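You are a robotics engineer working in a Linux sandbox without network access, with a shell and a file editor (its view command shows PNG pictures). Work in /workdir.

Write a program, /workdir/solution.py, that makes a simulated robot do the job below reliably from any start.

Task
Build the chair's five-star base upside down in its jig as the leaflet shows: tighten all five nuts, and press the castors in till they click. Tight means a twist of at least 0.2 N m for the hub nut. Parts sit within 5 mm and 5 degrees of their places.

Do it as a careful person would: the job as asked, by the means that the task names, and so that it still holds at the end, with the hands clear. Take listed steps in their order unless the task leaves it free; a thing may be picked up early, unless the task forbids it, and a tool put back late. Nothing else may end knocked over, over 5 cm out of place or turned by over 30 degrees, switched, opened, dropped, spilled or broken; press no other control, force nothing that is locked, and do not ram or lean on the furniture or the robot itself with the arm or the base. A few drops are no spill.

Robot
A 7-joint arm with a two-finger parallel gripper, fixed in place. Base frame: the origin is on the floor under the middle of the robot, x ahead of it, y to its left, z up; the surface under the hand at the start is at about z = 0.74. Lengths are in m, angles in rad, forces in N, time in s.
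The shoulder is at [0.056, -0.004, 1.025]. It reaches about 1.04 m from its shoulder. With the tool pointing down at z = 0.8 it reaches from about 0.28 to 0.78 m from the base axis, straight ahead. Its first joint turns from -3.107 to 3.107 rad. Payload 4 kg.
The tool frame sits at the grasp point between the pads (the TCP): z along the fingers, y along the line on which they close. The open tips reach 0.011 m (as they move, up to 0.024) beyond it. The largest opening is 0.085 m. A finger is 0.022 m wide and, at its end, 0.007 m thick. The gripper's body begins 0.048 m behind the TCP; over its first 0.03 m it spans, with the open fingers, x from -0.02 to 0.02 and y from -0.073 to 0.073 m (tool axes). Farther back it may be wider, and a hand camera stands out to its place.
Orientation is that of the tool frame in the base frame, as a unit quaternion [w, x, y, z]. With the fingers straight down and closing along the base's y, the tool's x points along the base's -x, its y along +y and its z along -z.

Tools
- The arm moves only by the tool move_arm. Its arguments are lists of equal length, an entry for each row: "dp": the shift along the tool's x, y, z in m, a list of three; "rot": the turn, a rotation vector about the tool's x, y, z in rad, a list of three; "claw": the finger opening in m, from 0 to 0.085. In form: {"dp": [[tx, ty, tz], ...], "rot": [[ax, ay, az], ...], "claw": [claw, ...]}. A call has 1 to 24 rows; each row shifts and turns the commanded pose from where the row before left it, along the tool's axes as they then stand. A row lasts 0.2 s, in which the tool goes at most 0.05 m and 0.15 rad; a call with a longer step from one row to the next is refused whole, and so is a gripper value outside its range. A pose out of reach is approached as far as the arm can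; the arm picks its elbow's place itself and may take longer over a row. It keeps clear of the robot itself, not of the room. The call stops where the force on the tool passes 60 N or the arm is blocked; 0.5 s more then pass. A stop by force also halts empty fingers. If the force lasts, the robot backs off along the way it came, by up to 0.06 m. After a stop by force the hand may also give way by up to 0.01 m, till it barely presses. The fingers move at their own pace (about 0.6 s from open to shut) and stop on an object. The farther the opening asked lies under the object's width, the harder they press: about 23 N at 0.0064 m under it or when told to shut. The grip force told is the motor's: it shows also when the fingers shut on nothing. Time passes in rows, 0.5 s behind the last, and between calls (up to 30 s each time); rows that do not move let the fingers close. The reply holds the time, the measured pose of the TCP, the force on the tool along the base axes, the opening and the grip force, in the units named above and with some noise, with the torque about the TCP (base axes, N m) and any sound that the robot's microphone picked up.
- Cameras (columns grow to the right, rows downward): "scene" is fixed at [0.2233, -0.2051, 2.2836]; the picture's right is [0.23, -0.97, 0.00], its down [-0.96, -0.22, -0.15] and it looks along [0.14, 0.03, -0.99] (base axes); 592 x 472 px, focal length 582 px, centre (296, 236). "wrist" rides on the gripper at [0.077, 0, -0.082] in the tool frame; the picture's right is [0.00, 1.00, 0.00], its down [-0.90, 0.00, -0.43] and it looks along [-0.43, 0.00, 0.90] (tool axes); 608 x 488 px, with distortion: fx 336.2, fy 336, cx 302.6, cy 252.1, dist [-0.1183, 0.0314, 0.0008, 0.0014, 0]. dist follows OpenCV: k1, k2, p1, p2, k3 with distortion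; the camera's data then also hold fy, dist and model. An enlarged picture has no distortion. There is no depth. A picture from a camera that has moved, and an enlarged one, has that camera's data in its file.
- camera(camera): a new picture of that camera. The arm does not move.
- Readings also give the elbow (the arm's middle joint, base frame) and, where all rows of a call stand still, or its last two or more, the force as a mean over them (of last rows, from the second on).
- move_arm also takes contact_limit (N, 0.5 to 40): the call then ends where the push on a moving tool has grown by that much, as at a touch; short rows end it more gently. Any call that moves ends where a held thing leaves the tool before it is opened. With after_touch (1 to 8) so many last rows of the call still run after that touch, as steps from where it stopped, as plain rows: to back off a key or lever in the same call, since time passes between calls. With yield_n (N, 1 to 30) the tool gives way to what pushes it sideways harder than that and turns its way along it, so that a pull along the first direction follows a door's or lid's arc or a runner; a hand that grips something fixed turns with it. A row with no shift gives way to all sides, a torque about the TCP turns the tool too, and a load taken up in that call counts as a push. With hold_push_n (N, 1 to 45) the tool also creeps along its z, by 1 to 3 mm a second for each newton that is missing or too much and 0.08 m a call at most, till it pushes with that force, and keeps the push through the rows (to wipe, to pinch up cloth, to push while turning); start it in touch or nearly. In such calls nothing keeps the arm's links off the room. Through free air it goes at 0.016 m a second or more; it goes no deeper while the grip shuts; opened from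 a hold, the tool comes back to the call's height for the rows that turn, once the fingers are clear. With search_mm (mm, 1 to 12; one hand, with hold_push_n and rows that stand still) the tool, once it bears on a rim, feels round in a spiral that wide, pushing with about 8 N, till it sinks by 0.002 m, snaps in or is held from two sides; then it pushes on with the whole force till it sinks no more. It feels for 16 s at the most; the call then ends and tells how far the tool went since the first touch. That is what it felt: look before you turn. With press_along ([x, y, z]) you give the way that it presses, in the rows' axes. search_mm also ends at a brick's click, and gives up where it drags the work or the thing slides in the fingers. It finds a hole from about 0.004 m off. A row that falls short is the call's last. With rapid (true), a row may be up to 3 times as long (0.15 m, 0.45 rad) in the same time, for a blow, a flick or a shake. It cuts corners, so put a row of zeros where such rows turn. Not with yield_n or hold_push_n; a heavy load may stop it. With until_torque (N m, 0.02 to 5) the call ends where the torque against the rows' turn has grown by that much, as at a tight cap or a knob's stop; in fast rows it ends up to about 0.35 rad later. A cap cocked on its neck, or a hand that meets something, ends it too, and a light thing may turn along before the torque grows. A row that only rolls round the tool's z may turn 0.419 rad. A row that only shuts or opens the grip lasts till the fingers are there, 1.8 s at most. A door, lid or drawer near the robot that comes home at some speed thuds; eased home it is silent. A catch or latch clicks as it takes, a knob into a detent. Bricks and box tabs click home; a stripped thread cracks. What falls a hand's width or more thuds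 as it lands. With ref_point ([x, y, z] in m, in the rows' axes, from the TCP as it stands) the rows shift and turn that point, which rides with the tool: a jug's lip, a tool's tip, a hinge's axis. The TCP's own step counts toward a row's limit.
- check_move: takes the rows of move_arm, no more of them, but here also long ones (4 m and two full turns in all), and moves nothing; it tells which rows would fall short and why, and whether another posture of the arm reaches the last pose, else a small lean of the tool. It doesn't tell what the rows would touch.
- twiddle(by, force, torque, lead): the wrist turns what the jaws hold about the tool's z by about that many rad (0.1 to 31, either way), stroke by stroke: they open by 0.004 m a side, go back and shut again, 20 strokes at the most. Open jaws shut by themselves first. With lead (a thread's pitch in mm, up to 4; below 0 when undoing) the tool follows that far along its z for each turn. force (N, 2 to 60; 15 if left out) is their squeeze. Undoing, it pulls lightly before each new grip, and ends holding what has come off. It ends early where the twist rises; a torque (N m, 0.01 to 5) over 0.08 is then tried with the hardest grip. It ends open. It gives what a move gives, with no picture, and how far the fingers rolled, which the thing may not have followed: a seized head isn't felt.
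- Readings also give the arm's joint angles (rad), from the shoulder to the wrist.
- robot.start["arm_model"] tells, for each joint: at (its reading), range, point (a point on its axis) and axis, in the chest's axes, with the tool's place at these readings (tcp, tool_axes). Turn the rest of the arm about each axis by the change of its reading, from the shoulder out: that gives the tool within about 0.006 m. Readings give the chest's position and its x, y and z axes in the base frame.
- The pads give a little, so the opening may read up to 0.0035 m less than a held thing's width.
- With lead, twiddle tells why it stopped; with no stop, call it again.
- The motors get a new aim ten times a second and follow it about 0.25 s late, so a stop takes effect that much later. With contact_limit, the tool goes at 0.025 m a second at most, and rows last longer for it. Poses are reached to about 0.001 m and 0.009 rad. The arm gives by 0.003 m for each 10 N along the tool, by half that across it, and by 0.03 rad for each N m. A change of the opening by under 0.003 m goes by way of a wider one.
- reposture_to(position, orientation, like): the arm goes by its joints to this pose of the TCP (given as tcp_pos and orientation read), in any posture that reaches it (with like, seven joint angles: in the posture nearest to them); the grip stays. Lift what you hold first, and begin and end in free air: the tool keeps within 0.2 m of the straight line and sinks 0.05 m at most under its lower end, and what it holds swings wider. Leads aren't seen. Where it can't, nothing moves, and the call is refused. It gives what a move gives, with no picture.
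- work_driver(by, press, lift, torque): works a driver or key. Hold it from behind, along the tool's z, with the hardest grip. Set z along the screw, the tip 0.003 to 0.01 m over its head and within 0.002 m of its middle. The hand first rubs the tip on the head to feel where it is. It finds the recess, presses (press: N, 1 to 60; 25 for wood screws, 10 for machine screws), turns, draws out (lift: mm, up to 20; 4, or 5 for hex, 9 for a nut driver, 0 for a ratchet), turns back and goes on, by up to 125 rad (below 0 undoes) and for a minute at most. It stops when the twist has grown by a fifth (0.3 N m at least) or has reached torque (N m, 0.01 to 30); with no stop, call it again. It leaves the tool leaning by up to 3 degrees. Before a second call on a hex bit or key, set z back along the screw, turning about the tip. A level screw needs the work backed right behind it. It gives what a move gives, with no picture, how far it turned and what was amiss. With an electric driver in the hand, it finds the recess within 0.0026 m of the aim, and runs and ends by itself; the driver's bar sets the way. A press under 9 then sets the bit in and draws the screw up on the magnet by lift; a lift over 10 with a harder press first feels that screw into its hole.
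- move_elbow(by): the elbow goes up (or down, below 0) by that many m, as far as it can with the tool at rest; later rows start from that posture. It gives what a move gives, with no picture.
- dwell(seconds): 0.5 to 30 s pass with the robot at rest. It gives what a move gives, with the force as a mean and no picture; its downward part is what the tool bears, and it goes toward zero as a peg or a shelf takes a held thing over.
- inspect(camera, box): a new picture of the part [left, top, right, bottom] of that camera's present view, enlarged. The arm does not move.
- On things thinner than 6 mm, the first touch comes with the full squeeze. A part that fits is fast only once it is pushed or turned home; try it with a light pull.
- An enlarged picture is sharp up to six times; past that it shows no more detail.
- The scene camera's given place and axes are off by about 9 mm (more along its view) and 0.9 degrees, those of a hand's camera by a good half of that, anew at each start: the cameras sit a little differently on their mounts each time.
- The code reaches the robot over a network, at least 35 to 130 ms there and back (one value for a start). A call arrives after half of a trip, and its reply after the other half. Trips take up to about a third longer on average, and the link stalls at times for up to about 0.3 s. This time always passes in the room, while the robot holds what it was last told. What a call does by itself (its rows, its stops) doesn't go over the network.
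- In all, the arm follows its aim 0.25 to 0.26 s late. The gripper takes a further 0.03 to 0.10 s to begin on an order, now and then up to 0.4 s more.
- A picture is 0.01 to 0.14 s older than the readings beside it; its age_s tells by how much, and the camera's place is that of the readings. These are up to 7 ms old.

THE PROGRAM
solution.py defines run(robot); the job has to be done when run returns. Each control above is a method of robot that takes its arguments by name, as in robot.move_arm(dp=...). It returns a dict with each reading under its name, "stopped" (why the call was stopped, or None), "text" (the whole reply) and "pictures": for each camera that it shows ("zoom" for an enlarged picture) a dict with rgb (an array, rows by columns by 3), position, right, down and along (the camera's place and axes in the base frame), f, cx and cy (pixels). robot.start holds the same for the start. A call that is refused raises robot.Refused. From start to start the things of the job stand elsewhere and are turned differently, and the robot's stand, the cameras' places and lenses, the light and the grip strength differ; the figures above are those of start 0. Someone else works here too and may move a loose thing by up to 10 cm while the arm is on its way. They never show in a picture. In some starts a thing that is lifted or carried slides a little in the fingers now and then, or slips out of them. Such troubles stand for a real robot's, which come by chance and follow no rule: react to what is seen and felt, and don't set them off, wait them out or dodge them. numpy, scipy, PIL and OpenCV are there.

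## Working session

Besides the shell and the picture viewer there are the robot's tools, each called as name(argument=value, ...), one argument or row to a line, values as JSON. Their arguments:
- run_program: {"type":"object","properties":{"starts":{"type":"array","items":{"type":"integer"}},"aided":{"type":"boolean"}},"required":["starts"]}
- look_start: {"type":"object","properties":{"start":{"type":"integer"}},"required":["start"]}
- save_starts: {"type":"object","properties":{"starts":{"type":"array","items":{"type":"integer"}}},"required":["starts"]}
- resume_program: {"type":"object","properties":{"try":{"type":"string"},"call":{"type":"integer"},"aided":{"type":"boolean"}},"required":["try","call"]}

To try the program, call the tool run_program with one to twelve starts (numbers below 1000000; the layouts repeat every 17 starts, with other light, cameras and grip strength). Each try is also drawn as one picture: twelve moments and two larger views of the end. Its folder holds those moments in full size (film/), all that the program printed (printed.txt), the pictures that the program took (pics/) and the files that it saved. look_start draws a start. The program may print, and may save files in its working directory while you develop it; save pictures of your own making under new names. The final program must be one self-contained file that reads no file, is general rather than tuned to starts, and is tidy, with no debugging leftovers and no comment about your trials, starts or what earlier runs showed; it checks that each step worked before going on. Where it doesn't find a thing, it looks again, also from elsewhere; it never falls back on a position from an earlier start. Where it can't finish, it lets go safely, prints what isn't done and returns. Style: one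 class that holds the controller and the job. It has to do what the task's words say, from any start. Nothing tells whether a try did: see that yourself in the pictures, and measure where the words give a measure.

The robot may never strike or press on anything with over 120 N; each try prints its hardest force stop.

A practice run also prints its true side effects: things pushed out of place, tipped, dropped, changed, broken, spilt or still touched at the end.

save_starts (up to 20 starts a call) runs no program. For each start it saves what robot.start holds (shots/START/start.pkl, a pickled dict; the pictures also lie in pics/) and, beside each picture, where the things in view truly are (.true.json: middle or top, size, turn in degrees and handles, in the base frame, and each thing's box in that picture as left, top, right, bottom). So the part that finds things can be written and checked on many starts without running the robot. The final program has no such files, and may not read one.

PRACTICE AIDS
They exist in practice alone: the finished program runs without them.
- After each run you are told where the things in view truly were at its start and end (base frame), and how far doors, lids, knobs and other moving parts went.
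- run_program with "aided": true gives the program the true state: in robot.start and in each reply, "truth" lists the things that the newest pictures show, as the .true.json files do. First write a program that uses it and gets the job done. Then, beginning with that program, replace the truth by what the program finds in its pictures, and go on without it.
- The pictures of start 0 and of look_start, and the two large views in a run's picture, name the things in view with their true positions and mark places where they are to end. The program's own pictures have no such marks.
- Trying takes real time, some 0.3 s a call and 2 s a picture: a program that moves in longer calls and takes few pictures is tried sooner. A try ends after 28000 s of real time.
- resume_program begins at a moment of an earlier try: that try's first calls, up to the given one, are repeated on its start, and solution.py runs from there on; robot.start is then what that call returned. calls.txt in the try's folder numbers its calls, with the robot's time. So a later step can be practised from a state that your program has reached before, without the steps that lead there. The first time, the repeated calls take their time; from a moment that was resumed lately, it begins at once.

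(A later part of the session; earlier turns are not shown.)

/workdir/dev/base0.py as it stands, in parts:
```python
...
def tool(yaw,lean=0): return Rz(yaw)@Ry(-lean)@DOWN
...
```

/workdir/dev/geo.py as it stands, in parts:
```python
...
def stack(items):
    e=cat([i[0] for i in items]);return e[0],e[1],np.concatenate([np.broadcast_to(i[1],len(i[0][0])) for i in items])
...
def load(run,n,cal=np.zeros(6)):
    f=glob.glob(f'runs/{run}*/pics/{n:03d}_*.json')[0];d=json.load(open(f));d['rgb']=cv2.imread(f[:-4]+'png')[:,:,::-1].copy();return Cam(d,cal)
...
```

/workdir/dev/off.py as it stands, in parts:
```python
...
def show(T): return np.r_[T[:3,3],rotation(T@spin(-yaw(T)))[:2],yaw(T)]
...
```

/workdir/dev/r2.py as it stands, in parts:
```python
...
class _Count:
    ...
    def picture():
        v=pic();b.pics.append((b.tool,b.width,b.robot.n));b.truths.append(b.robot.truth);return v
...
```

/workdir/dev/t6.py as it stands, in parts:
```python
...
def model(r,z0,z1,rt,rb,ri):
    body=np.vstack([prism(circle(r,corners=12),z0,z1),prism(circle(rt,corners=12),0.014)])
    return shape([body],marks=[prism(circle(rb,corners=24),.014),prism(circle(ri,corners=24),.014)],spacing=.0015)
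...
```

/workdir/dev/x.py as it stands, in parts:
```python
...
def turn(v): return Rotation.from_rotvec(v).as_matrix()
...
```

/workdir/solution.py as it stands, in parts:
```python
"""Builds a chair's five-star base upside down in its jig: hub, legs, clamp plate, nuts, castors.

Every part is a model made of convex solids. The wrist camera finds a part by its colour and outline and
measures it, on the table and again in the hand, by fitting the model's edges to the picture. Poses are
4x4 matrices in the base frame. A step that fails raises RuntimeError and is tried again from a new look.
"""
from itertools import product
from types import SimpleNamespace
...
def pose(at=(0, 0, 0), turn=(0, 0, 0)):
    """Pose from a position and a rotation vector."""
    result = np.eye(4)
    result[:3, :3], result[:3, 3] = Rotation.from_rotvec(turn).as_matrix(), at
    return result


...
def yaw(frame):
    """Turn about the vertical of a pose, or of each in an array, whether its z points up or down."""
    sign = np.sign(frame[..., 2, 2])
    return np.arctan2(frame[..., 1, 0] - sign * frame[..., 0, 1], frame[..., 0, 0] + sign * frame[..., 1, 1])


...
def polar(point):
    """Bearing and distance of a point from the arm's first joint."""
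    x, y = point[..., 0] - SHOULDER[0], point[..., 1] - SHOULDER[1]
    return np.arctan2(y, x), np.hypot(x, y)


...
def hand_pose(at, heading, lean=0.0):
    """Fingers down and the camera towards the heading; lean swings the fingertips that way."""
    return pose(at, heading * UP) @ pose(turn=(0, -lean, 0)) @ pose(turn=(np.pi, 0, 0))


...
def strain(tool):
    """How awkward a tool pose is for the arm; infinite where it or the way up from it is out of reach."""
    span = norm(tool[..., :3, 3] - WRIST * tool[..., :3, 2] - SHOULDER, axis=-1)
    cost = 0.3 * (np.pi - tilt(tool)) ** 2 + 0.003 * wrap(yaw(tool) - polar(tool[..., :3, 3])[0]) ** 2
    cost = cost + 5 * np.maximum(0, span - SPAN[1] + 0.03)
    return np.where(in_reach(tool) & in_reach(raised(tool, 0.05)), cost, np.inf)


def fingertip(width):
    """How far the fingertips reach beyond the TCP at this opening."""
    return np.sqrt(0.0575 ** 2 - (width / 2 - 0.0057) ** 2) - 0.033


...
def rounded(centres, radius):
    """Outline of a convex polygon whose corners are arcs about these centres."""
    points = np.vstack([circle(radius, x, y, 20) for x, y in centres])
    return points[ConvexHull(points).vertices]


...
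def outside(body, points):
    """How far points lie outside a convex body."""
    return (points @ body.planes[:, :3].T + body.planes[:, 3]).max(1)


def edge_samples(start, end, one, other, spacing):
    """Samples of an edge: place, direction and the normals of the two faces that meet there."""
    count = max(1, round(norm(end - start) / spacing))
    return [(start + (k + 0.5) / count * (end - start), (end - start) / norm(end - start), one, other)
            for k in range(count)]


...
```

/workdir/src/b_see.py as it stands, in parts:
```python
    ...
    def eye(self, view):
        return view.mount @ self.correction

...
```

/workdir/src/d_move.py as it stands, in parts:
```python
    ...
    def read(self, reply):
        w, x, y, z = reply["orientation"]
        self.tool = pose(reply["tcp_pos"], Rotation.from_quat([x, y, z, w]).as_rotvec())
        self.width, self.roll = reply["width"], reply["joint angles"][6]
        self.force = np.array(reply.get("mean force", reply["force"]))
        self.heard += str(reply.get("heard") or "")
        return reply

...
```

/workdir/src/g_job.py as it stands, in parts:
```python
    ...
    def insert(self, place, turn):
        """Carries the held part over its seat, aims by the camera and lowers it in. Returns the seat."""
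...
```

View /workdir/dev/v.png

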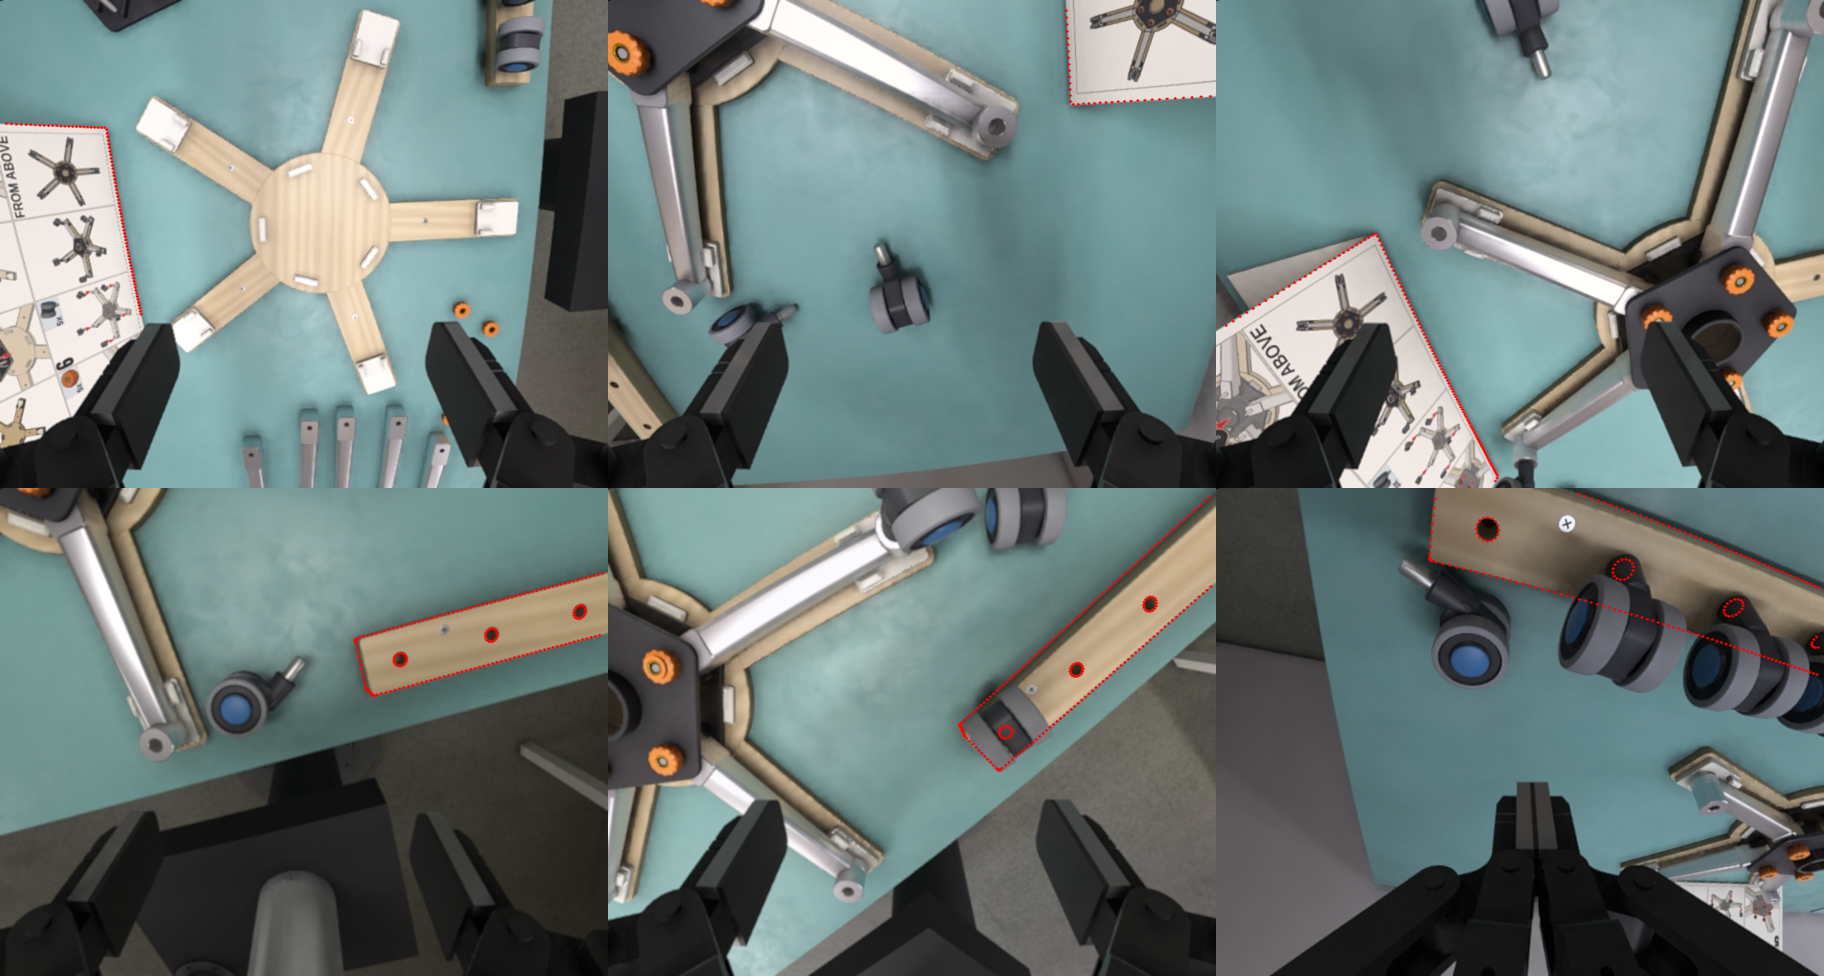

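```bash
cd /workdir; grep -E "nut" runs/020_start3/log.txt | sed -n 1,60p | cut -c1-150; grep -E "castor|heard [^N]" runs/020_start9/log.txt | sed -n 2,34p | cut -c1-170; grep -h twiddle runs/020_start5/log.txt | cut -c1-200; python3 - <<'E'
import pickle,numpy as np
np.set_printoptions(precision=3,suppress=True)
s=pickle.load(open('/workdir/shots/0/start.pkl','rb'));print(s['arm_model'])
E
```

```text
    nut 0 [(0.354, -0.074, -0.03, 0.85), (0.385, 0.03, 0.0, 0.84), (0.434, 0.018, -0.07, 0.84), (0.32, 0.122, -0.06, 0.8), (0.335, 0.019, 0.03, 0.79)]
  436.3 #281 pick    nut    d [-0.5 -0.3  0. ] r [ 0.     0.    -0.127] 0.78 w 0.0385
  447.5 #289 grip    nut    d [-0.6  0.8  0. ] r [0.    0.003 0.006] 0.9 w 0.0252
  461.0 #303 lead    nut    d [-0.2  0.3  6.3] r [ 0.004 -0.001  0.   ] -0.31 w 0.0252
  462.8 #304 lead    nut    d [ 0.6 -0.6  6.1] r [-0.008 -0.003  0.   ] 0.18 w 0.0252
  464.5 #305 lead    nut    d [-0.   0.1  5.3] r [-0.004  0.006  0.   ] -0.16 w 0.0252
  466.3 #306 lead    nut    d [-0.7  0.3  3.3] r [ 0.004 -0.001  0.   ] -0.05 w 0.0252
  468.0 #307 lead    nut    d [-0.2  0.2  1.7] r [ 0.004 -0.001  0.   ] 0.0 w 0.0252
  470.5 #309 low     nut    d [-0.4  0.6  0.9] r [-0.001 -0.006  0.   ] 1.81 w 0.0252
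  536.2 #314 twiddle nut    d [ 1.1  0.4 23.9] r [-1.578 -2.716 -0.007] (15.708, None) w 0.0386
  607.8 #315 twiddle nut    d [ 0.3  1.4 20.7] r [ 1.59   2.705 -0.009] (31.416, None) w 0.0386
  649.5 #316 twiddle nut    d [ 1.6  1.3 20.5] r [ 1.202  2.9   -0.018] (37.001, 'the twist at the wrist rose to the torque asked for') w 0.0386
  661.6 #323 review  nut    d [0.5 0.6 0.5] r [-0.011 -0.007 -0.247] 0.89 w 0.0386
  665.1 #325 pick    nut    d [-0.9  0.6  0. ] r [0.    0.    0.101] 0.8 w 0.0386
  682.5 #341 grip    nut    d [-0.2  0.5  0.1] r [ 0.     0.012 -0.009] 0.94 w 0.0252
  687.6 #344 lead    nut    d [-0.6 -0.8  7.6] r [-0.001 -0.002  0.002] 0.09 w 0.0252
  689.4 #345 lead    nut    d [ 0.1 -0.3  5.7] r [ 0.003  0.007 -0.008] 0.19 w 0.0252
  691.1 #346 lead    nut    d [-0.3  0.1  4.1] r [-0.001 -0.     0.002] 0.55 w 0.0252
  692.9 #347 lead    nut    d [-0.4 -0.1  3.6] r [-0.001 -0.002  0.002] 0.0 w 0.0252
  694.6 #348 lead    nut    d [-0.4 -0.2  2.6] r [-0.001 -0.002  0.002] 0.09 w 0.0252
  696.7 #350 low     nut    d [-0.7  0.3  0.6] r [ 0.002  0.005 -0.006] 0.38 w 0.0252
  765.0 #359 twiddle nut    d [ 0.5 -0.2 23.9] r [ 2.842 -1.335 -0.009] (16.057, None) w 0.0384
  836.8 #360 twiddle nut    d [ 0.3  0.4 21.8] r [-2.828  1.339  0.006] (31.765, None) w 0.0384
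  885.2 #361 twiddle nut    d [ 0.6  0.8 21.4] r [-3.125 -0.164 -0.006] (37.49, 'the twist at the wrist rose to the torque asked for') w 0.0389
  896.3 #368 review  nut    d [-0.5 -0.1  0.6] r [-0.002 -0.015  0.147] 0.91 w 0.0389
  899.8 #370 pick    nut    d [-1.   0.2  0. ] r [0.    0.    0.081] 0.78 w 0.0382
  916.7 #385 grip    nut    d [-0.1  0.1 -0. ] r [ 0.    -0.001 -0.01 ] 0.91 w 0.0250
  924.9 #392 lead    nut    d [0.3 0.1 6.9] r [-0.006 -0.001 -0.006] -0.26 w 0.0250
  926.7 #393 lead    nut    d [0.3 0.2 6.4] r [0.    0.005 0.002] 1.6 w 0.0250
  927.9 #395 grip    nut    d [0.4 0.5 0.1] r [ 0.     0.    -0.006] 0.89 w 0.0250
  938.2 #405 lead    nut    d [-0.3  0.2  7.2] r [-0.007 -0.003 -0.008] 0.03 w 0.0250
  939.9 #406 lead    nut    d [ 0.1 -0.3  6.2] r [ 0.005 -0.007  0.002] 0.44 w 0.0250
  941.7 #407 lead    nut    d [-0.2 -0.2  5.4] r [0.001 0.003 0.   ] 3.23 w 0.0250
  942.8 #409 grip    nut    d [ 0.2 -0.1  0. ] r [ 0.    -0.002 -0.004] 0.91 w 0.0250
  950.1 #415 lead    nut    d [-0.3 -0.2  7.4] r [0.001 0.003 0.002] 0.33 w 0.0250
  951.9 #416 lead    nut    d [-0.2 -0.3  4.7] r [0.001 0.003 0.002] 0.1 w 0.0250
  953.6 #417 lead    nut    d [-0.1 -0.4  4.8] r [-0.007 -0.001 -0.   ] 0.27 w 0.0250
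  955.4 #418 lead    nut    d [-0.   0.1  3. ] r [ 0.007 -0.004  0.   ] 0.47 w 0.0250
  957.1 #419 lead    nut    d [0.3 0.1 1.7] r [-0.003 -0.001 -0.002] 0.34 w 0.0250
  959.2 #421 low     nut    d [-0.9  0.1  1. ] r [ 0.001  0.003 -0.   ] 2.06 w 0.0250
 1026.6 #430 twiddle nut    d [-0.5  0.2 25.1] r [ 0.251 -3.123 -0.012] (16.057, None) w 0.0384
 1097.0 #431 twiddle nut    d [-0.2 -0.1 23. ] r [-0.242  3.124  0.021] (31.765, None) w 0.0384
 1135.8 #432 twiddle nut    d [-1.1  0.4 21.7] r [-1.802  2.552  0.006] (37.385, 'the twist at the wrist rose to the torque asked for') w 0.0384
 1146.3 #439 review  nut    d [-0.9 -0.1  0.8] r [-0.007 -0.007  0.166] 0.92 w 0.0384
 1150.2 #441 pick    nut    d [-1.  -0.2  0. ] r [ 0.     0.    -0.094] 0.86 w 0.0384
 1164.8 #453 grip    nut    d [0.3 0.3 0.1] r [-0.     0.008  0.003] 0.93 w 0.0252
 1172.9 #460 lead    nut    d [ 0.1 -0.5  6.2] r [0.001 0.    0.002] 0.15 w 0.0252
 1174.7 #461 lead    nut    d [-0.4  0.3  6.2] r [0.001 0.    0.002] -0.01 w 0.0252
 1176.4 #462 lead    nut    d [-0.8 -0.   4.2] r [-0.003  0.003 -0.004] 0.16 w 0.0252
 1178.2 #463 lead    nut    d [-0.6 -0.2  3.2] r [-0.003  0.003 -0.004] -0.01 w 0.0252
 1179.9 #464 lead    nut    d [0.  0.4 2.6] r [ 0.004 -0.     0.004] 0.19 w 0.0252
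 1182.0 #466 low     nut    d [-0.2  0.2  0.8] r [ 0.001 -0.004 -0.   ] 1.84 w 0.0252
 1248.2 #471 twiddle nut    d [ 0.2  0.6 24.7] r [-2.945 -1.074  0.012] (16.057, None) w 0.0384
 1318.8 #472 twiddle nut    d [ 0.2  0.4 21.9] r [-2.945 -1.078 -0.001] (31.765, None) w 0.0384
 1357.3 #473 twiddle nut    d [ 0.3  0.5 21.4] r [-2.089 -2.341 -0.015] (37.385, 'the twist at the wrist rose to the torque asked for') w 0.0384
 1368.3 #480 review  nut    d [ 0.1 -0.1 -0.2] r [-0.007 -0.004  0.114] 0.93 w 0.0384
 1371.7 #482 pick    nut    d [-0.7 -0.2  0. ] r [0.    0.    0.055] 0.82 w 0.0384
 1386.3 #494 grip    nut    d [-0.5  0.5 -0. ] r [-0.     0.006  0.002] 0.93 w 0.0251
 1398.9 #507 lead    nut    d [0.1 0.2 7.4] r [-0.005 -0.003  0.   ] 0.21 w 0.0251
 1400.6 #508 lead    nut    d [0.8 0.6 5.1] r [ 0.     0.004 -0.   ] -0.15 w 0.0251
    castor 0 [(0.328, -0.447, 0.0, 0.72), (0.328, -0.525, 0.08, 0.67), (0.327, -0.368, -0.08, 0.77), (0.328, -0.608, -0.09, 0.68), (0.328, -0.687, 0.0, 0.71)]
 1821.0 #670 pick    castor d [-1.1  0.9  0. ] r [-0.     0.     0.003] 0.62 w 0.0661
 1847.1 #686 grip    castor d [-0.7  0.2  1.4] r [ 0.002 -0.015  0.013] 0.73 w 0.0527
 1855.7 #692 lead    castor d [ 0.4  0.2 21.3] r [-0.    -0.001  0.003] 0.12 w 0.0527
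 1857.4 #693 lead    castor d [ 0.4  0.1 21.3] r [-0.    -0.001  0.003] -0.17 w 0.0527
 1859.2 #694 lead    castor d [-0.1  0.4 20.2] r [-0.005  0.006 -0.004] 0.12 w 0.0527
 1861.0 #695 lead    castor d [-0.4  0.3 17.4] r [ 0.005  0.003 -0.006] -0.17 w 0.0527
 1862.7 #696 lead    castor d [ 0.2 -0.3 16.9] r [0.004 0.003 0.004] 0.16 w 0.0527
 1864.1 #697 click   castor d [-0.3  0.1  5.8] r [-0.002 -0.003  0.004] -0.3 w 0.0527
 1865.2 #698 click   castor d [-0.1  0.2  4.4] r [-0.003 -0.002  0.004] -1.26 w 0.0527
 1866.4 #699 click   castor d [-0.3  0.1  2.9] r [-0.003 -0.002  0.004] -1.35 w 0.0527
 1867.6 #700 click   castor d [-0.1 -0.   2.4] r [-0.003 -0.002  0.004] -0.81 w 0.0527
 1868.7 #701 click   castor d [ 0.  -0.2  1.9] r [-0.003 -0.002  0.004] 0.42 w 0.0527
 1869.9 #702 click   castor d [ 0.  -0.2  1.7] r [-0.003 -0.002  0.004] 2.61 w 0.0527
 1871.0 #703   move_arm: heard snap stopped None F [-3.6, 2.0, 3.7] at [0.8059, -0.3169, 0.85] q [-0.412, 1.108, -0.168, 0.752, 0.351, 0.857, 2.728]
 1871.0 #703 click   castor d [-0.2  0.2  1. ] r [-0.003 -0.008  0.004] 3.78 w 0.0527
 1885.1 #710 review  castor d [0.3 0.1 1.2] r [ 0.005 -0.02   0.005] 0.78 w 0.0667
 1889.6 #712 pick    castor d [-0.9  0.4  0. ] r [-0.     0.     0.006] 0.62 w 0.0667
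 1909.6 #724 grip    castor d [1.  0.1 0.5] r [ 0.002 -0.004  0.009] 0.76 w 0.0524
 1923.5 #738 lead    castor d [-0.1 -0.4 21.9] r [-0.001  0.001 -0.002] -0.27 w 0.0524
 1925.3 #739 lead    castor d [ 0.  -0.4 21.4] r [-0.001  0.001 -0.002] -0.16 w 0.0524
 1927.8 #740 lead    castor d [-0.6 -0.  19.3] r [-0.002 -0.005  0.001] 0.94 w 0.0524
 1929.6 #741 lead    castor d [-0.6  0.2 17.2] r [ 0.002 -0.002 -0.001] 1.59 w 0.0524
 1931.3 #742 lead    castor d [-0.4  0.2 17.1] r [-0.003  0.004  0.   ] 0.19 w 0.0524
 1932.7 #743 click   castor d [-0.3  0.4  7.6] r [0.005 0.001 0.002] -0.4 w 0.0524
 1933.9 #744 click   castor d [-0.3  0.1  5.8] r [0.005 0.003 0.001] -0.34 w 0.0524
 1935.0 #745 click   castor d [-0.3  0.1  4.7] r [0.005 0.003 0.001] 0.08 w 0.0524
 1936.2 #746 click   castor d [-0.3  0.5  2.7] r [0.005 0.001 0.002] -0.86 w 0.0524
 1937.3 #747 click   castor d [-0.3  0.5  1.8] r [ 0.002 -0.     0.001] -0.02 w 0.0524
 1938.5 #748 click   castor d [-0.3  0.6  1.8] r [0.006 0.    0.002] 1.12 w 0.0524
 1939.7 #749 click   castor d [-0.3  0.5  1.7] r [ 0.002 -0.     0.001] 1.84 w 0.0524
 1940.8 #750 click   castor d [-0.3  0.4  1.5] r [ 0.004  0.004 -0.001] 3.4 w 0.0524
 1942.0 #751   move_arm: heard snap stopped None F [-6.7, -2.3, 4.0] at [0.8078, 0.0204, 0.8471] q [-0.002, 1.089, 0.152, 0.728, -0.351, 1.127, -2.318]
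  666.1 #378 twiddle nut    d [ 0.8 -0.7 25.3] r [1.574 2.705 0.007] (15.708, None) w 0.0384
  737.1 #379 twiddle nut    d [ 1.4  0.4 23.6] r [-1.588 -2.71   0.013] (31.416, None) w 0.0384
  785.1 #380 twiddle nut    d [ 1.4  0.1 22.3] r [ 2.487 -1.906  0.012] (37.734, 'the twist at the wrist rose to the torque asked for') w 0.0384
  897.3 #418 twiddle nut    d [ 0.6 -0.7 24.4] r [ 2.84  -1.319 -0.006] (16.057, None) w 0.0385
  968.2 #419 twiddle nut    d [ 0.7 -0.6 23.1] r [-2.84   1.329  0.006] (31.765, None) w 0.0385
 1007.8 #420 twiddle nut    d [ 0.8 -0.5 22.2] r [-3.125 -0.205 -0.003] (37.385, 'the twist at the wrist rose to the torque asked for') w 0.0385
 1137.5 #471 twiddle nut    d [ 1.5 -0.4 24.2] r [ 0.259 -3.13  -0.006] (16.057, None) w 0.0385
 1208.4 #472 twiddle nut    d [ 1.5 -0.1 22.2] r [-0.263  3.127 -0.005] (31.765, None) w 0.0385
 1256.3 #473 twiddle nut    d [ 1.2 -0.4 22.6] r [-3.131  0.249 -0.003] (38.275, 'the twist at the wrist rose to the torque asked for') w 0.0385
 1397.3 #536 twiddle nut    d [ 0.9 -0.5 24. ] r [-2.942 -1.086  0.01 ] (16.057, None) w 0.0387
 1467.9 #537 twiddle nut    d [ 0.5 -0.8 21.6] r [ 2.952  1.072 -0.003] (31.765, None) w 0.0387
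 1516.8 #538 twiddle nut    d [ 0.2 -0.5 20.3] r [ 0.089 -3.136  0.001] (38.275, 'the twist at the wrist rose to the torque asked for') w 0.0387
 1681.0 #608 twiddle nut    d [ 0.1 -0.9 27. ] r [-1.79   2.571  0.009] (16.057, None) w 0.0272
 1749.5 #609 twiddle nut    d [-0.3 -0.7 29.9] r [-1.787  2.573  0.013] (31.765, None) w 0.0256
 1777.7 #610 twiddle nut    d [ 0.8 -0.3 31.5] r [-2.652 -1.683  0.003] (31.782, 'the grip shut on nothing') w 0.0000
{'at': [-0.84823, 0.26442, 0.00052, 1.51146, -0.00017, 1.36555, -2.29284], 'range': [[-3.05433, 3.05433], [-2.19911, 2.19911], [-3.05433, 3.05433], [0.03491, 2.53073], [-3.05433, 3.05433], [-2.04204, 2.04204], [-3.05433, 3.05433]], 'point': [[0.06, 0.0, -0.1284], [0.056, -0.0036, 0.0], [0.0876, -0.049, 0.2031], [0.1287, -0.086, 0.4061], [0.2684, -0.235, 0.3637], [0.337, -0.3127, 0.3421], [0.3372, -0.3126, 0.1747]], 'axis': [[0.0, 0.0, 1.0], [0.7501, 0.6613, 0.0], [-0.1729, 0.1961, -0.9652], [0.7504, 0.6609, -0.0001], [-0.6471, 0.7347, 0.2036], [0.7505, 0.6609, 0.0001], [-0.0001, 0.0001, 1.0]], 'slides': [False, False, False, False, False, False, False], 'tcp': [0.3372, -0.3126, 0.0326], 'tool_axes': [[-1.0, 0.0, -0.0001], [0.0, 1.0, -0.0001], [0.0001, -0.0001, -1.0]]}
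```

```bash
cd /workdir; cp -r src src_020; cat > src/a_head.py <<'E'
"""Builds a chair's five-star base upside down in its jig: hub, legs, clamp plate, nuts, castors.

Every thing is a model made of convex solids. The wrist camera finds a part by its colour and outline and
measures it, on the table and again in the hand, by fitting the model's edges to the picture. Poses are
4x4 matrices in the base frame. A step that fails raises RuntimeError; the part is then sought again,
turned back upright by regrasping if it has fallen over, and the step is repeated.
"""
from itertools import product
from types import SimpleNamespace

import cv2
import numpy as np
from numpy.linalg import inv, norm
from scipy import ndimage
from scipy.spatial import ConvexHull
from scipy.spatial.transform import Rotation

UP = np.array([0.0, 0.0, 1.0])
FIFTH = 2 * np.pi / 5
TABLE = 0.74                   # rough height of the table; the jig gives the exact one
SHOULDER = np.array([0.06, 0.0, 1.025])
UPPER_ARM, FOREARM, WRIST = 0.421, 0.314, 0.3095
SPAN = (0.255, 0.725)          # usable distances from the shoulder to the wrist joint
OPEN = 0.085
AREA = np.array([(0.1, -0.95), (1.15, 0.95)])      # corners of the maps
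CELL, FINE = 0.003, 0.001                          # grids of the colour maps and of the height maps

STUD_CIRCLE, STUD_TOP = 0.066, 0.0595      # on the hub, from its underside
LEG_LENGTH, SOCKET_TOP = 0.204, 0.038      # on a leg, from the foot of its root hole
AXLE = (0.019, 0.0, 0.063)                 # on a castor, from the end of its stem
RACK_HOLES, RACK_TOP = 0.08 * np.arange(-2, 3), 0.029
PITCH_MM, THREAD = 1.25, 0.0066            # a nut's pitch, and how far it is screwed down
TORQUE = 0.27                              # asked of each nut, with a reserve over the 0.2 N m that it needs


def pose(at=(0, 0, 0), turn=(0, 0, 0)):
    """Pose from a position and a rotation vector."""
    result = np.eye(4)
    result[:3, :3], result[:3, 3] = Rotation.from_rotvec(turn).as_matrix(), at
    return result


def spin(angle):
    return pose(turn=angle * UP)


def spins(count):
    return [spin(2 * np.pi * k / count) for k in range(count)]


def raised(frame, height):
    return pose(height * UP) @ frame


def placed(frame, points):
    return np.asarray(points) @ frame[:3, :3].T + frame[:3, 3]


def rotation(frame):
    return Rotation.from_matrix(frame[:3, :3]).as_rotvec()


def yaw(frame):
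    """Turn about the vertical of a pose, or of each in an array, whether its z points up or down."""
    sign = np.sign(frame[..., 2, 2])
    return np.arctan2(frame[..., 1, 0] - sign * frame[..., 0, 1], frame[..., 0, 0] + sign * frame[..., 1, 1])


def tilt(frame):
    return np.arccos(np.clip(frame[..., 2, 2], -1, 1))


def wrap(angle):
    return (angle + np.pi) % (2 * np.pi) - np.pi


def polar(point):
    """Bearing and distance of a point from the arm's first joint."""
    x, y = point[..., 0] - SHOULDER[0], point[..., 1] - SHOULDER[1]
    return np.arctan2(y, x), np.hypot(x, y)


def around(bearing, distance, height):
    return np.array([SHOULDER[0] + distance * np.cos(bearing), SHOULDER[1] + distance * np.sin(bearing), height])


def hand_pose(at, heading, lean=0.0):
    """Fingers down and the camera towards the heading; lean swings the fingertips that way."""
    return pose(at, heading * UP) @ pose(turn=(0, -lean, 0)) @ pose(turn=(np.pi, 0, 0))


def arm_shape(tool):
    """For a tool pose, elbow up: the distance and bearing of the wrist, and the slopes of upper arm and forearm."""
    line = tool[..., :3, 3] - WRIST * tool[..., :3, 2] - SHOULDER
    span = norm(line, axis=-1)
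    slope = np.arcsin(line[..., 2] / span)
    upper, lower = (np.arccos(np.clip((one ** 2 + span ** 2 - other ** 2) / (2 * one * span), -1, 1))
                    for one, other in ((UPPER_ARM, FOREARM), (FOREARM, UPPER_ARM)))
    return span, np.arctan2(line[..., 1], line[..., 0]), slope + upper, slope - lower


def joint_angles(tool):
    """The arm's plainest posture for a tool pose."""
    _, bearing, upper, lower = arm_shape(tool)
    wrist = inv(spin(bearing) @ pose(turn=(0, np.pi / 2 - lower, 0))) @ tool
    sign = 1 if wrist[0, 2] > 0 else -1
    return [bearing, np.pi / 2 - upper, 0.0, upper - lower, -np.arctan2(sign * wrist[1, 2], sign * wrist[0, 2]),
            sign * tilt(wrist), np.arctan2(sign * wrist[2, 1], sign * wrist[2, 0])]


def in_reach(tool):
    """Whether the arm gets to a tool pose with its wrist neither straight nor bent to the limit."""
    span, bearing, _, slope = arm_shape(tool)
    outward = np.cos(bearing) * tool[..., 0, 2] + np.sin(bearing) * tool[..., 1, 2]
    bend = np.cos(slope) * outward + np.sin(slope) * tool[..., 2, 2]
    return (SPAN[0] < span) & (span < SPAN[1]) & (np.cos(2.0) < bend) & (bend < np.cos(0.15)) & (abs(bearing) < 2)


def within_reach(tool):
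    """The nearest pose to which the arm stretches at the same height and attitude."""
    wrist = placed(tool, (0, 0, -WRIST))
    bearing, distance = polar(wrist)
    limits = np.sqrt(np.maximum(np.square(SPAN) - (wrist[2] - SHOULDER[2]) ** 2, 0))
    return pose(around(bearing, np.clip(distance, *limits), wrist[2]) - wrist) @ tool


def strain(tool):
    """How awkward a tool pose is for the arm; infinite where it or the way up from it is out of reach."""
    span, bearing, _, _ = arm_shape(tool)
    cost = 0.3 * (np.pi - tilt(tool)) ** 2 + 0.003 * wrap(yaw(tool) - bearing) ** 2
    cost = cost + 5 * np.maximum(0, span - SPAN[1] + 0.03)
    return np.where(in_reach(tool) & in_reach(raised(tool, 0.05)), cost, np.inf)


def fingertip(width):
    """How far the fingertips reach beyond the TCP at this opening."""
    return np.sqrt(0.0575 ** 2 - (width / 2 - 0.0057) ** 2) - 0.033


def circle(radius, x=0.0, y=0.0, corners=32):
    angles = np.arange(corners) * 2 * np.pi / corners
    return (x, y) + radius / np.cos(np.pi / corners) * np.c_[np.cos(angles), np.sin(angles)]


def rounded(centres, radius):
    """Outline of a convex polygon whose corners are arcs about these centres."""
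    points = np.vstack([circle(radius, x, y, 20) for x, y in centres])
    return points[ConvexHull(points).vertices]


def oblong(start, end, half, radius):
    return rounded(product((start + radius, end - radius), (radius - half, half - radius)), radius)


def prism(outline, *heights):
    return np.vstack([np.c_[outline, np.full(len(outline), z)] for z in heights])


def fivefold(solids):
    return [placed(turn, solid) for turn in spins(5) for solid in solids]


def skin(solids, spacing):
    """Points spread over the surfaces of convex solids, with all their corners."""
    points = []
    for corners in solids:
        for a, b, c in corners[ConvexHull(corners).simplices]:
            steps = np.linspace(0, 1, int(max(norm(b - a), norm(c - a)) / spacing) + 2)
            shares = np.stack(np.meshgrid(steps, steps), -1).reshape(-1, 2)
            points.append(a + shares[shares.sum(1) < 1.001] @ [b - a, c - a])
    points = np.vstack(points)
    return np.vstack([points[np.unique((points / spacing).round(), axis=0, return_index=True)[1]], *solids])


def outside(body, points):
    """How far points lie outside a convex body."""
    return (points @ body.planes[:, :3].T + body.planes[:, 3]).max(1)


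def gap(model, points):
    """How near points come to a model, up to 0.01 m; below zero where they lie in it."""
    least = 0.01
    for body in model.bodies:
        least = outside(body, points[norm(points - body.middle, axis=1) < body.radius + least]).min(initial=least)
    return least


def height_at(heights, points):
    """Values of a height map under these points."""
    cells = np.clip(((points[..., :2] - AREA[0]) / FINE).astype(int), 0, np.array(heights.shape) - 1)
    return heights[cells[..., 0], cells[..., 1]]


def headroom(heights, frames, points):
    """How far the points, at a pose or at each in an array, stand over a height map."""
    points = points @ np.swapaxes(frames[..., :3, :3], -1, -2) + frames[..., None, :3, 3]
    return (points[..., 2] - height_at(heights, points)).min(-1)


def edge_samples(start, end, one, other, spacing):
    """Samples of an edge: place, direction and the normals of the two faces that meet there."""
    count = max(1, round(norm(end - start) / spacing))
    return [(start + (k + 0.5) / count * (end - start), (end - start) / norm(end - start), one, other)
            for k in range(count)]


def convex_body(corners, spacing):
    hull = ConvexHull(corners)
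    normals, edges = hull.equations[:, :3], []
    for (face, k), other in np.ndenumerate(hull.neighbors):
        if other > face and normals[face] @ normals[other] < 0.9999:
            edges += edge_samples(*corners[np.delete(hull.simplices[face], k)], normals[face], normals[other], spacing)
    middle = corners.mean(0)
    return SimpleNamespace(corners=corners, planes=np.unique(hull.equations.round(6), axis=0), edges=np.array(edges),
                           middle=middle, radius=norm(corners - middle, axis=1).max())


def shape(solids, marks=(), bores=(), spacing=0.003):
    """Model from the corners of convex solids and from outlines on their level faces.

    A mark that runs clockwise lies on an underside. Of a bore's mouth only the near side shows.
    """
    bodies, edges = [convex_body(corners, spacing) for corners in solids], []
    for body in bodies:
        gaps = [outside(other, body.edges[:, 0]) for other in bodies if other is not body]
        edges += list(body.edges[np.min(gaps, axis=0) > 1e-4] if gaps else body.edges)
    for outline, is_bore in [(mark, False) for mark in marks] + [(bore, True) for bore in bores]:
        for start, end in zip(outline, np.roll(outline, -1, 0)):
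            edges += edge_samples(start, end, UP, np.cross(UP, end - start) if is_bore else -UP, spacing)
    return SimpleNamespace(bodies=bodies, edges=np.array(edges), corners=np.vstack(solids))


def jig_fittings():
    """The white parts on one arm of the jig: the hub's stop, the leg's pad and its two guides."""
    stop = placed(spin(FIFTH / 2), prism(oblong(0.079, 0.088, 0.017, 0.002), 0.012, 0.0185))
    pad = prism(oblong(0.225, 0.2866, 0.024, 0.003), 0.012, 0.02)
    return [stop, pad] + [prism(oblong(0.226, 0.247, 0.0035, 0.001) + (0, y), 0.02, 0.031) for y in (0.0185, -0.0185)]


def jig_shape():
    arm = prism(oblong(0.0, 0.292, 0.0277, 0.008), 0.0, 0.012)
    return shape([prism(circle(0.101, corners=90), 0.0, 0.012)] + fivefold([arm] + jig_fittings()[:2]),
                 marks=fivefold([prism(circle(0.004, 0.15, corners=16), 0.0122)]), spacing=0.005)


def leaflet_shape():
    """The leaflet on its slanting stand, from the middle of its lower edge."""
    return shape([np.array([(x, y, z) for x, z in ((0.0, 0.003), (0.14, 0.266), (0.14, 0.003))
                            for y in (0.209, -0.209)])], spacing=0.005)


def stud_solid(x):
    shank, end = circle(0.004, x, corners=16), circle(0.003, x, corners=16)
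    return np.vstack([prism(shank, 0.008, STUD_TOP - 0.001), prism(end, STUD_TOP)])


def pentagon_shape(thickness, collar, solids=(), bores=()):
    outline = rounded([0.0785 * turn[:2, 0] for turn in spins(5)], 0.014)
    return shape([prism(outline, 0.0, thickness), prism(circle(0.0285), 0.0, collar)] + fivefold(solids),
                 bores=[prism(circle(0.025), collar)] + fivefold(bores))


def leg_shape():
    top = prism(oblong(-0.0135, 0.0335, 0.0135, 0.003), 0.032)
    root = np.vstack([prism(oblong(-0.015, 0.035, 0.015, 0.0045), 0.0, 0.0305), top])
    shaft = np.array([(x, side * (half - inset), z)
                      for x, half, height in ((0.035, 0.015, 0.031), (0.192, 0.0115, 0.024))
                      for side, (inset, z) in product((1, -1), ((0, 0), (0, height - 0.004), (0.004, height)))])
    boss, hole = circle(0.0146, LEG_LENGTH), circle(0.0045, corners=24)
    return shape([root, shaft, prism(boss, 0.0, SOCKET_TOP)],
                 marks=[top, prism(hole, 0.032), prism(hole, 0.0), prism(boss, SOCKET_TOP),
                        prism(circle(0.0062, LEG_LENGTH, corners=24), SOCKET_TOP)])


def castor_shape():
    upright = pose(AXLE, (np.pi / 2, 0, 0))
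    wheels = [np.vstack([prism(circle(0.0248), 0.0105 * side, 0.0228 * side),
                         prism(circle(0.0238), 0.0098 * side, 0.024 * side)]) for side in (1, -1)]
    caps = [prism(circle(0.012), 0.024 * side, 0.0255 * side) for side in (1, -1)]
    stem = np.vstack([prism(circle(0.0053), 0.003, 0.022), prism(circle(0.004), 0.0)])
    housing = prism(oblong(-0.02, 0.02, 0.019, 0.008), -0.0099, 0.0099)
    barrel = prism(circle(0.0098), 0.022, 0.056)
    return shape([placed(upright, solid) for solid in wheels + caps + [housing]] + [stem, barrel], spacing=0.002)


def nut_shape():
    lobes, collar = circle(0.0123, corners=12), circle(0.0092, corners=24)
    body = np.vstack([prism(lobes, 0.004, 0.0135), prism(circle(0.0116, corners=12), 0.014), prism(collar, 0.002)])
    rings = [prism(circle(radius, corners=24), z) for radius, z in product((0.0042, 0.0059), (0.0, 0.014))]
    return shape([body, prism(collar, 0.0, 0.002)], marks=rings, spacing=0.0015)


def finger_solids(width, tip=None):
    inner, tip = width / 2, tip or fingertip(width)
    links = [(0.011, [(inner, tip), (inner + 0.007, tip), (inner + 0.013, tip - 0.0375), (inner, tip - 0.0375)]),
             (0.0135, [(inner + 0.013, tip - 0.033), (inner + 0.031, tip - 0.048), (0.07, -0.085), (0.02, -0.08)]),
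             (0.0195, [(inner + 0.003, tip - 0.04), (inner + 0.014, tip - 0.044), (0.02, -0.08), (0.01, -0.07)])]
    return [np.array([(x, side * y, z) for x in (half, -half) for y, z in outline])
            for (half, outline), side in product(links, (1, -1))]


def palm_solid():
    return prism(circle(0.04, corners=12), -0.078, -0.16)


def kind_of(name, model, **traits):
    """A kind of thing: how it looks, lies, is gripped and is put in place.

    level: height of its outline. fold: its symmetry. turns: ways round that look alike from above.
    twist: how far a first guess may be turned. support: least share of its edges that must show.
    attitudes: turns from upright in which it can lie, the handiest first, each with the tilt from which it falls into it.
    holds: points between the pads, each with its closing line and a cost. bite: how far the fingertips pass that point.
    side: the hand's largest sideways lean on it. entry: height over the seat at which the close fit begins.
    pins: the points that have to line up there. front: how far they must stand out on the camera's side.
    feel: the push that tells a miss.
    """
    usual = dict(count=1, colour="grey", fold=1, turns=1, twist=0.08, support=0.45, attitudes=[((0, 0, 0), 0.0)],
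                 side=0.0, pins=[(0, 0, 0)], front=-1.0, feel=2.0)
    middle = (model.corners.min(0) + model.corners.max(0)) / 2 if traits.get("fold", 1) == 1 else model.corners.mean(0)
    return SimpleNamespace(name=name, model=model, middle=middle, size=norm(model.corners - middle, axis=1).max(),
                           skin=skin([body.corners for body in model.bodies], 0.008), **{**usual, **traits})


def fixture_kinds():
    rack = shape([prism(oblong(-0.189, 0.189, 0.0245, 0.002), 0.0, RACK_TOP)], spacing=0.005)
    return (kind_of("jig", jig_shape(), colour="wood", level=0.012, fold=5),
            kind_of("jig's fittings", shape(fivefold(jig_fittings()), spacing=0.005), fold=5),
            kind_of("rack", rack, colour="wood", level=0.025, fold=2, twist=0.04, support=0.35),
            kind_of("leaflet", leaflet_shape(), colour="any", level=0.01, turns=2, support=0.6))


def part_kinds():
    def all_round(height, count):
        return [((0, 0, height), turn[:3, 0], 0.0) for turn in spins(2 * count)[:count]]

    x, y, z = np.eye(3)
    quarter = np.pi / 2
    studs = [STUD_CIRCLE * turn[:3, 0] for turn in spins(5)]
    hole = prism(circle(0.0045, STUD_CIRCLE, corners=16), 0.006)
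    shaft = [((along, 0, height), line, cost) for along, cost in ((0.078, 0.0), (0.055, 0.6), (0.1, 0.6))
             for height, line in ((0.016, y), (0.0145, z))]
    treads = [(AXLE + offset * y, (np.cos(angle), 0, np.sin(angle)), 1.0)
              for offset, angle in product((0.0185, -0.0185), np.radians(np.arange(0, 180, 20)))]
    return (
        kind_of("hub", pentagon_shape(0.008, 0.0395, solids=[stud_solid(STUD_CIRCLE)]), level=0.006, fold=5, support=0.55,
                holds=all_round(0.032, 20), bite=0.012, width=0.0565, opening=0.072, entry=0.007, pins=studs),
        kind_of("leg", leg_shape(), count=5, level=0.03, turns=2,
                attitudes=[(quarter * turn, 0.0) for turn in (0 * x, -y, x, -x, 2 * x)],
                holds=shaft, bite=0.012, width=0.0283, opening=0.042, side=0.45, entry=STUD_TOP - 0.008, front=0.03,
                feel=0.9),
        kind_of("clamp plate", pentagon_shape(0.006, 0.022, bores=[hole]), level=0.005, fold=5,
                holds=all_round(0.016, 20), bite=0.007, width=0.0565, opening=0.072, entry=STUD_TOP - 0.04, pins=studs),
        kind_of("nut", nut_shape(), count=5, colour="orange", level=0.011, fold=12, twist=0.26,
                attitudes=[(0 * x, 0.7), (quarter * x, 0.2), (2 * quarter * x, 0.0)],
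                holds=all_round(0.009, 6), bite=0.006, width=0.0255, opening=0.038, side=0.25, entry=0.0065, feel=1.5),
        kind_of("castor", castor_shape(), count=5, level=0.025, twist=0.25, support=0.55,
                attitudes=[(0.94 * y, 0.45), (-1.71 * y, 0.45), (quarter * x, 0.0), (-quarter * x, 0.0)],
                holds=[(AXLE, y, 0.0)] + treads, bite=0.016, width=0.052, opening=0.066, entry=0.0215, front=0.03))


E
python3 - <<'E'
import re
s=open('/workdir/src/a_head.py').read()
s=s.replace('''    """Model from the corners of convex solids and from outlines on their level faces.

    A mark that runs clockwise lies on an underside. Of a bore's mouth only the near side shows.
    """''','''    """Model from the corners of convex solids and from outlines on level faces; of a bore only the near side shows."""''')
open('/workdir/src/a_head.py','w').write(s)
import sys;sys.path.insert(0,'/workdir/dev')
exec(s)
import pickle,kin,time
np.set_printoptions(precision=3,suppress=True)
a=kin.Arm(pickle.load(open('/workdir/shots/0/start.pkl','rb')))
rng=np.random.default_rng(0);worst=0
for _ in range(300):
    T=hand_pose((rng.uniform(.3,.8),rng.uniform(-.5,.5),.8),rng.uniform(-3,3),rng.uniform(-1.2,1.2))
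    if in_reach(T):
        q=np.array(joint_angles(T));p,R,_,_=a.fk(q);e=(norm(p-T[:3,3]),norm(R-T[:3,:3]))
        worst=np.maximum(worst,e)
print(worst,q)
t=time.time();K=part_kinds()+fixture_kinds();print(time.time()-t,[(k.name,len(k.skin),k.middle,round(k.size,3)) for k in K])
t=time.time();print(len(skin(finger_solids(.04),.004)),time.time()-t)
E
```

```text
[0.002 0.   ] [0.901 0.8   0.    1.772 0.604 1.017 0.565]
1.5734918117523193 [('hub', 1403, array([-0.   ,  0.   ,  0.033]), np.float64(0.098)), ('leg', 646, array([0.102, 0.   , 0.019]), np.float64(0.119)), ('clamp plate', 980, array([-0.   ,  0.   ,  0.007]), np.float64(0.093)), ('nut', 146, array([-0.   ,  0.   ,  0.004]), np.float64(0.016)), ('castor', 864, array([0.017, 0.   , 0.044]), np.float64(0.05)), ('jig', 4486, array([-0.   , -0.   ,  0.011]), np.float64(0.293)), ("jig's fittings", 1580, array([ 0.   , -0.   ,  0.021]), np.float64(0.288)), ('rack', 1058, array([ 0.   , -0.   ,  0.015]), np.float64(0.191)), ('leaflet', 5464, array([0.07 , 0.   , 0.135]), np.float64(0.257))]
2288 0.012359857559204102
```

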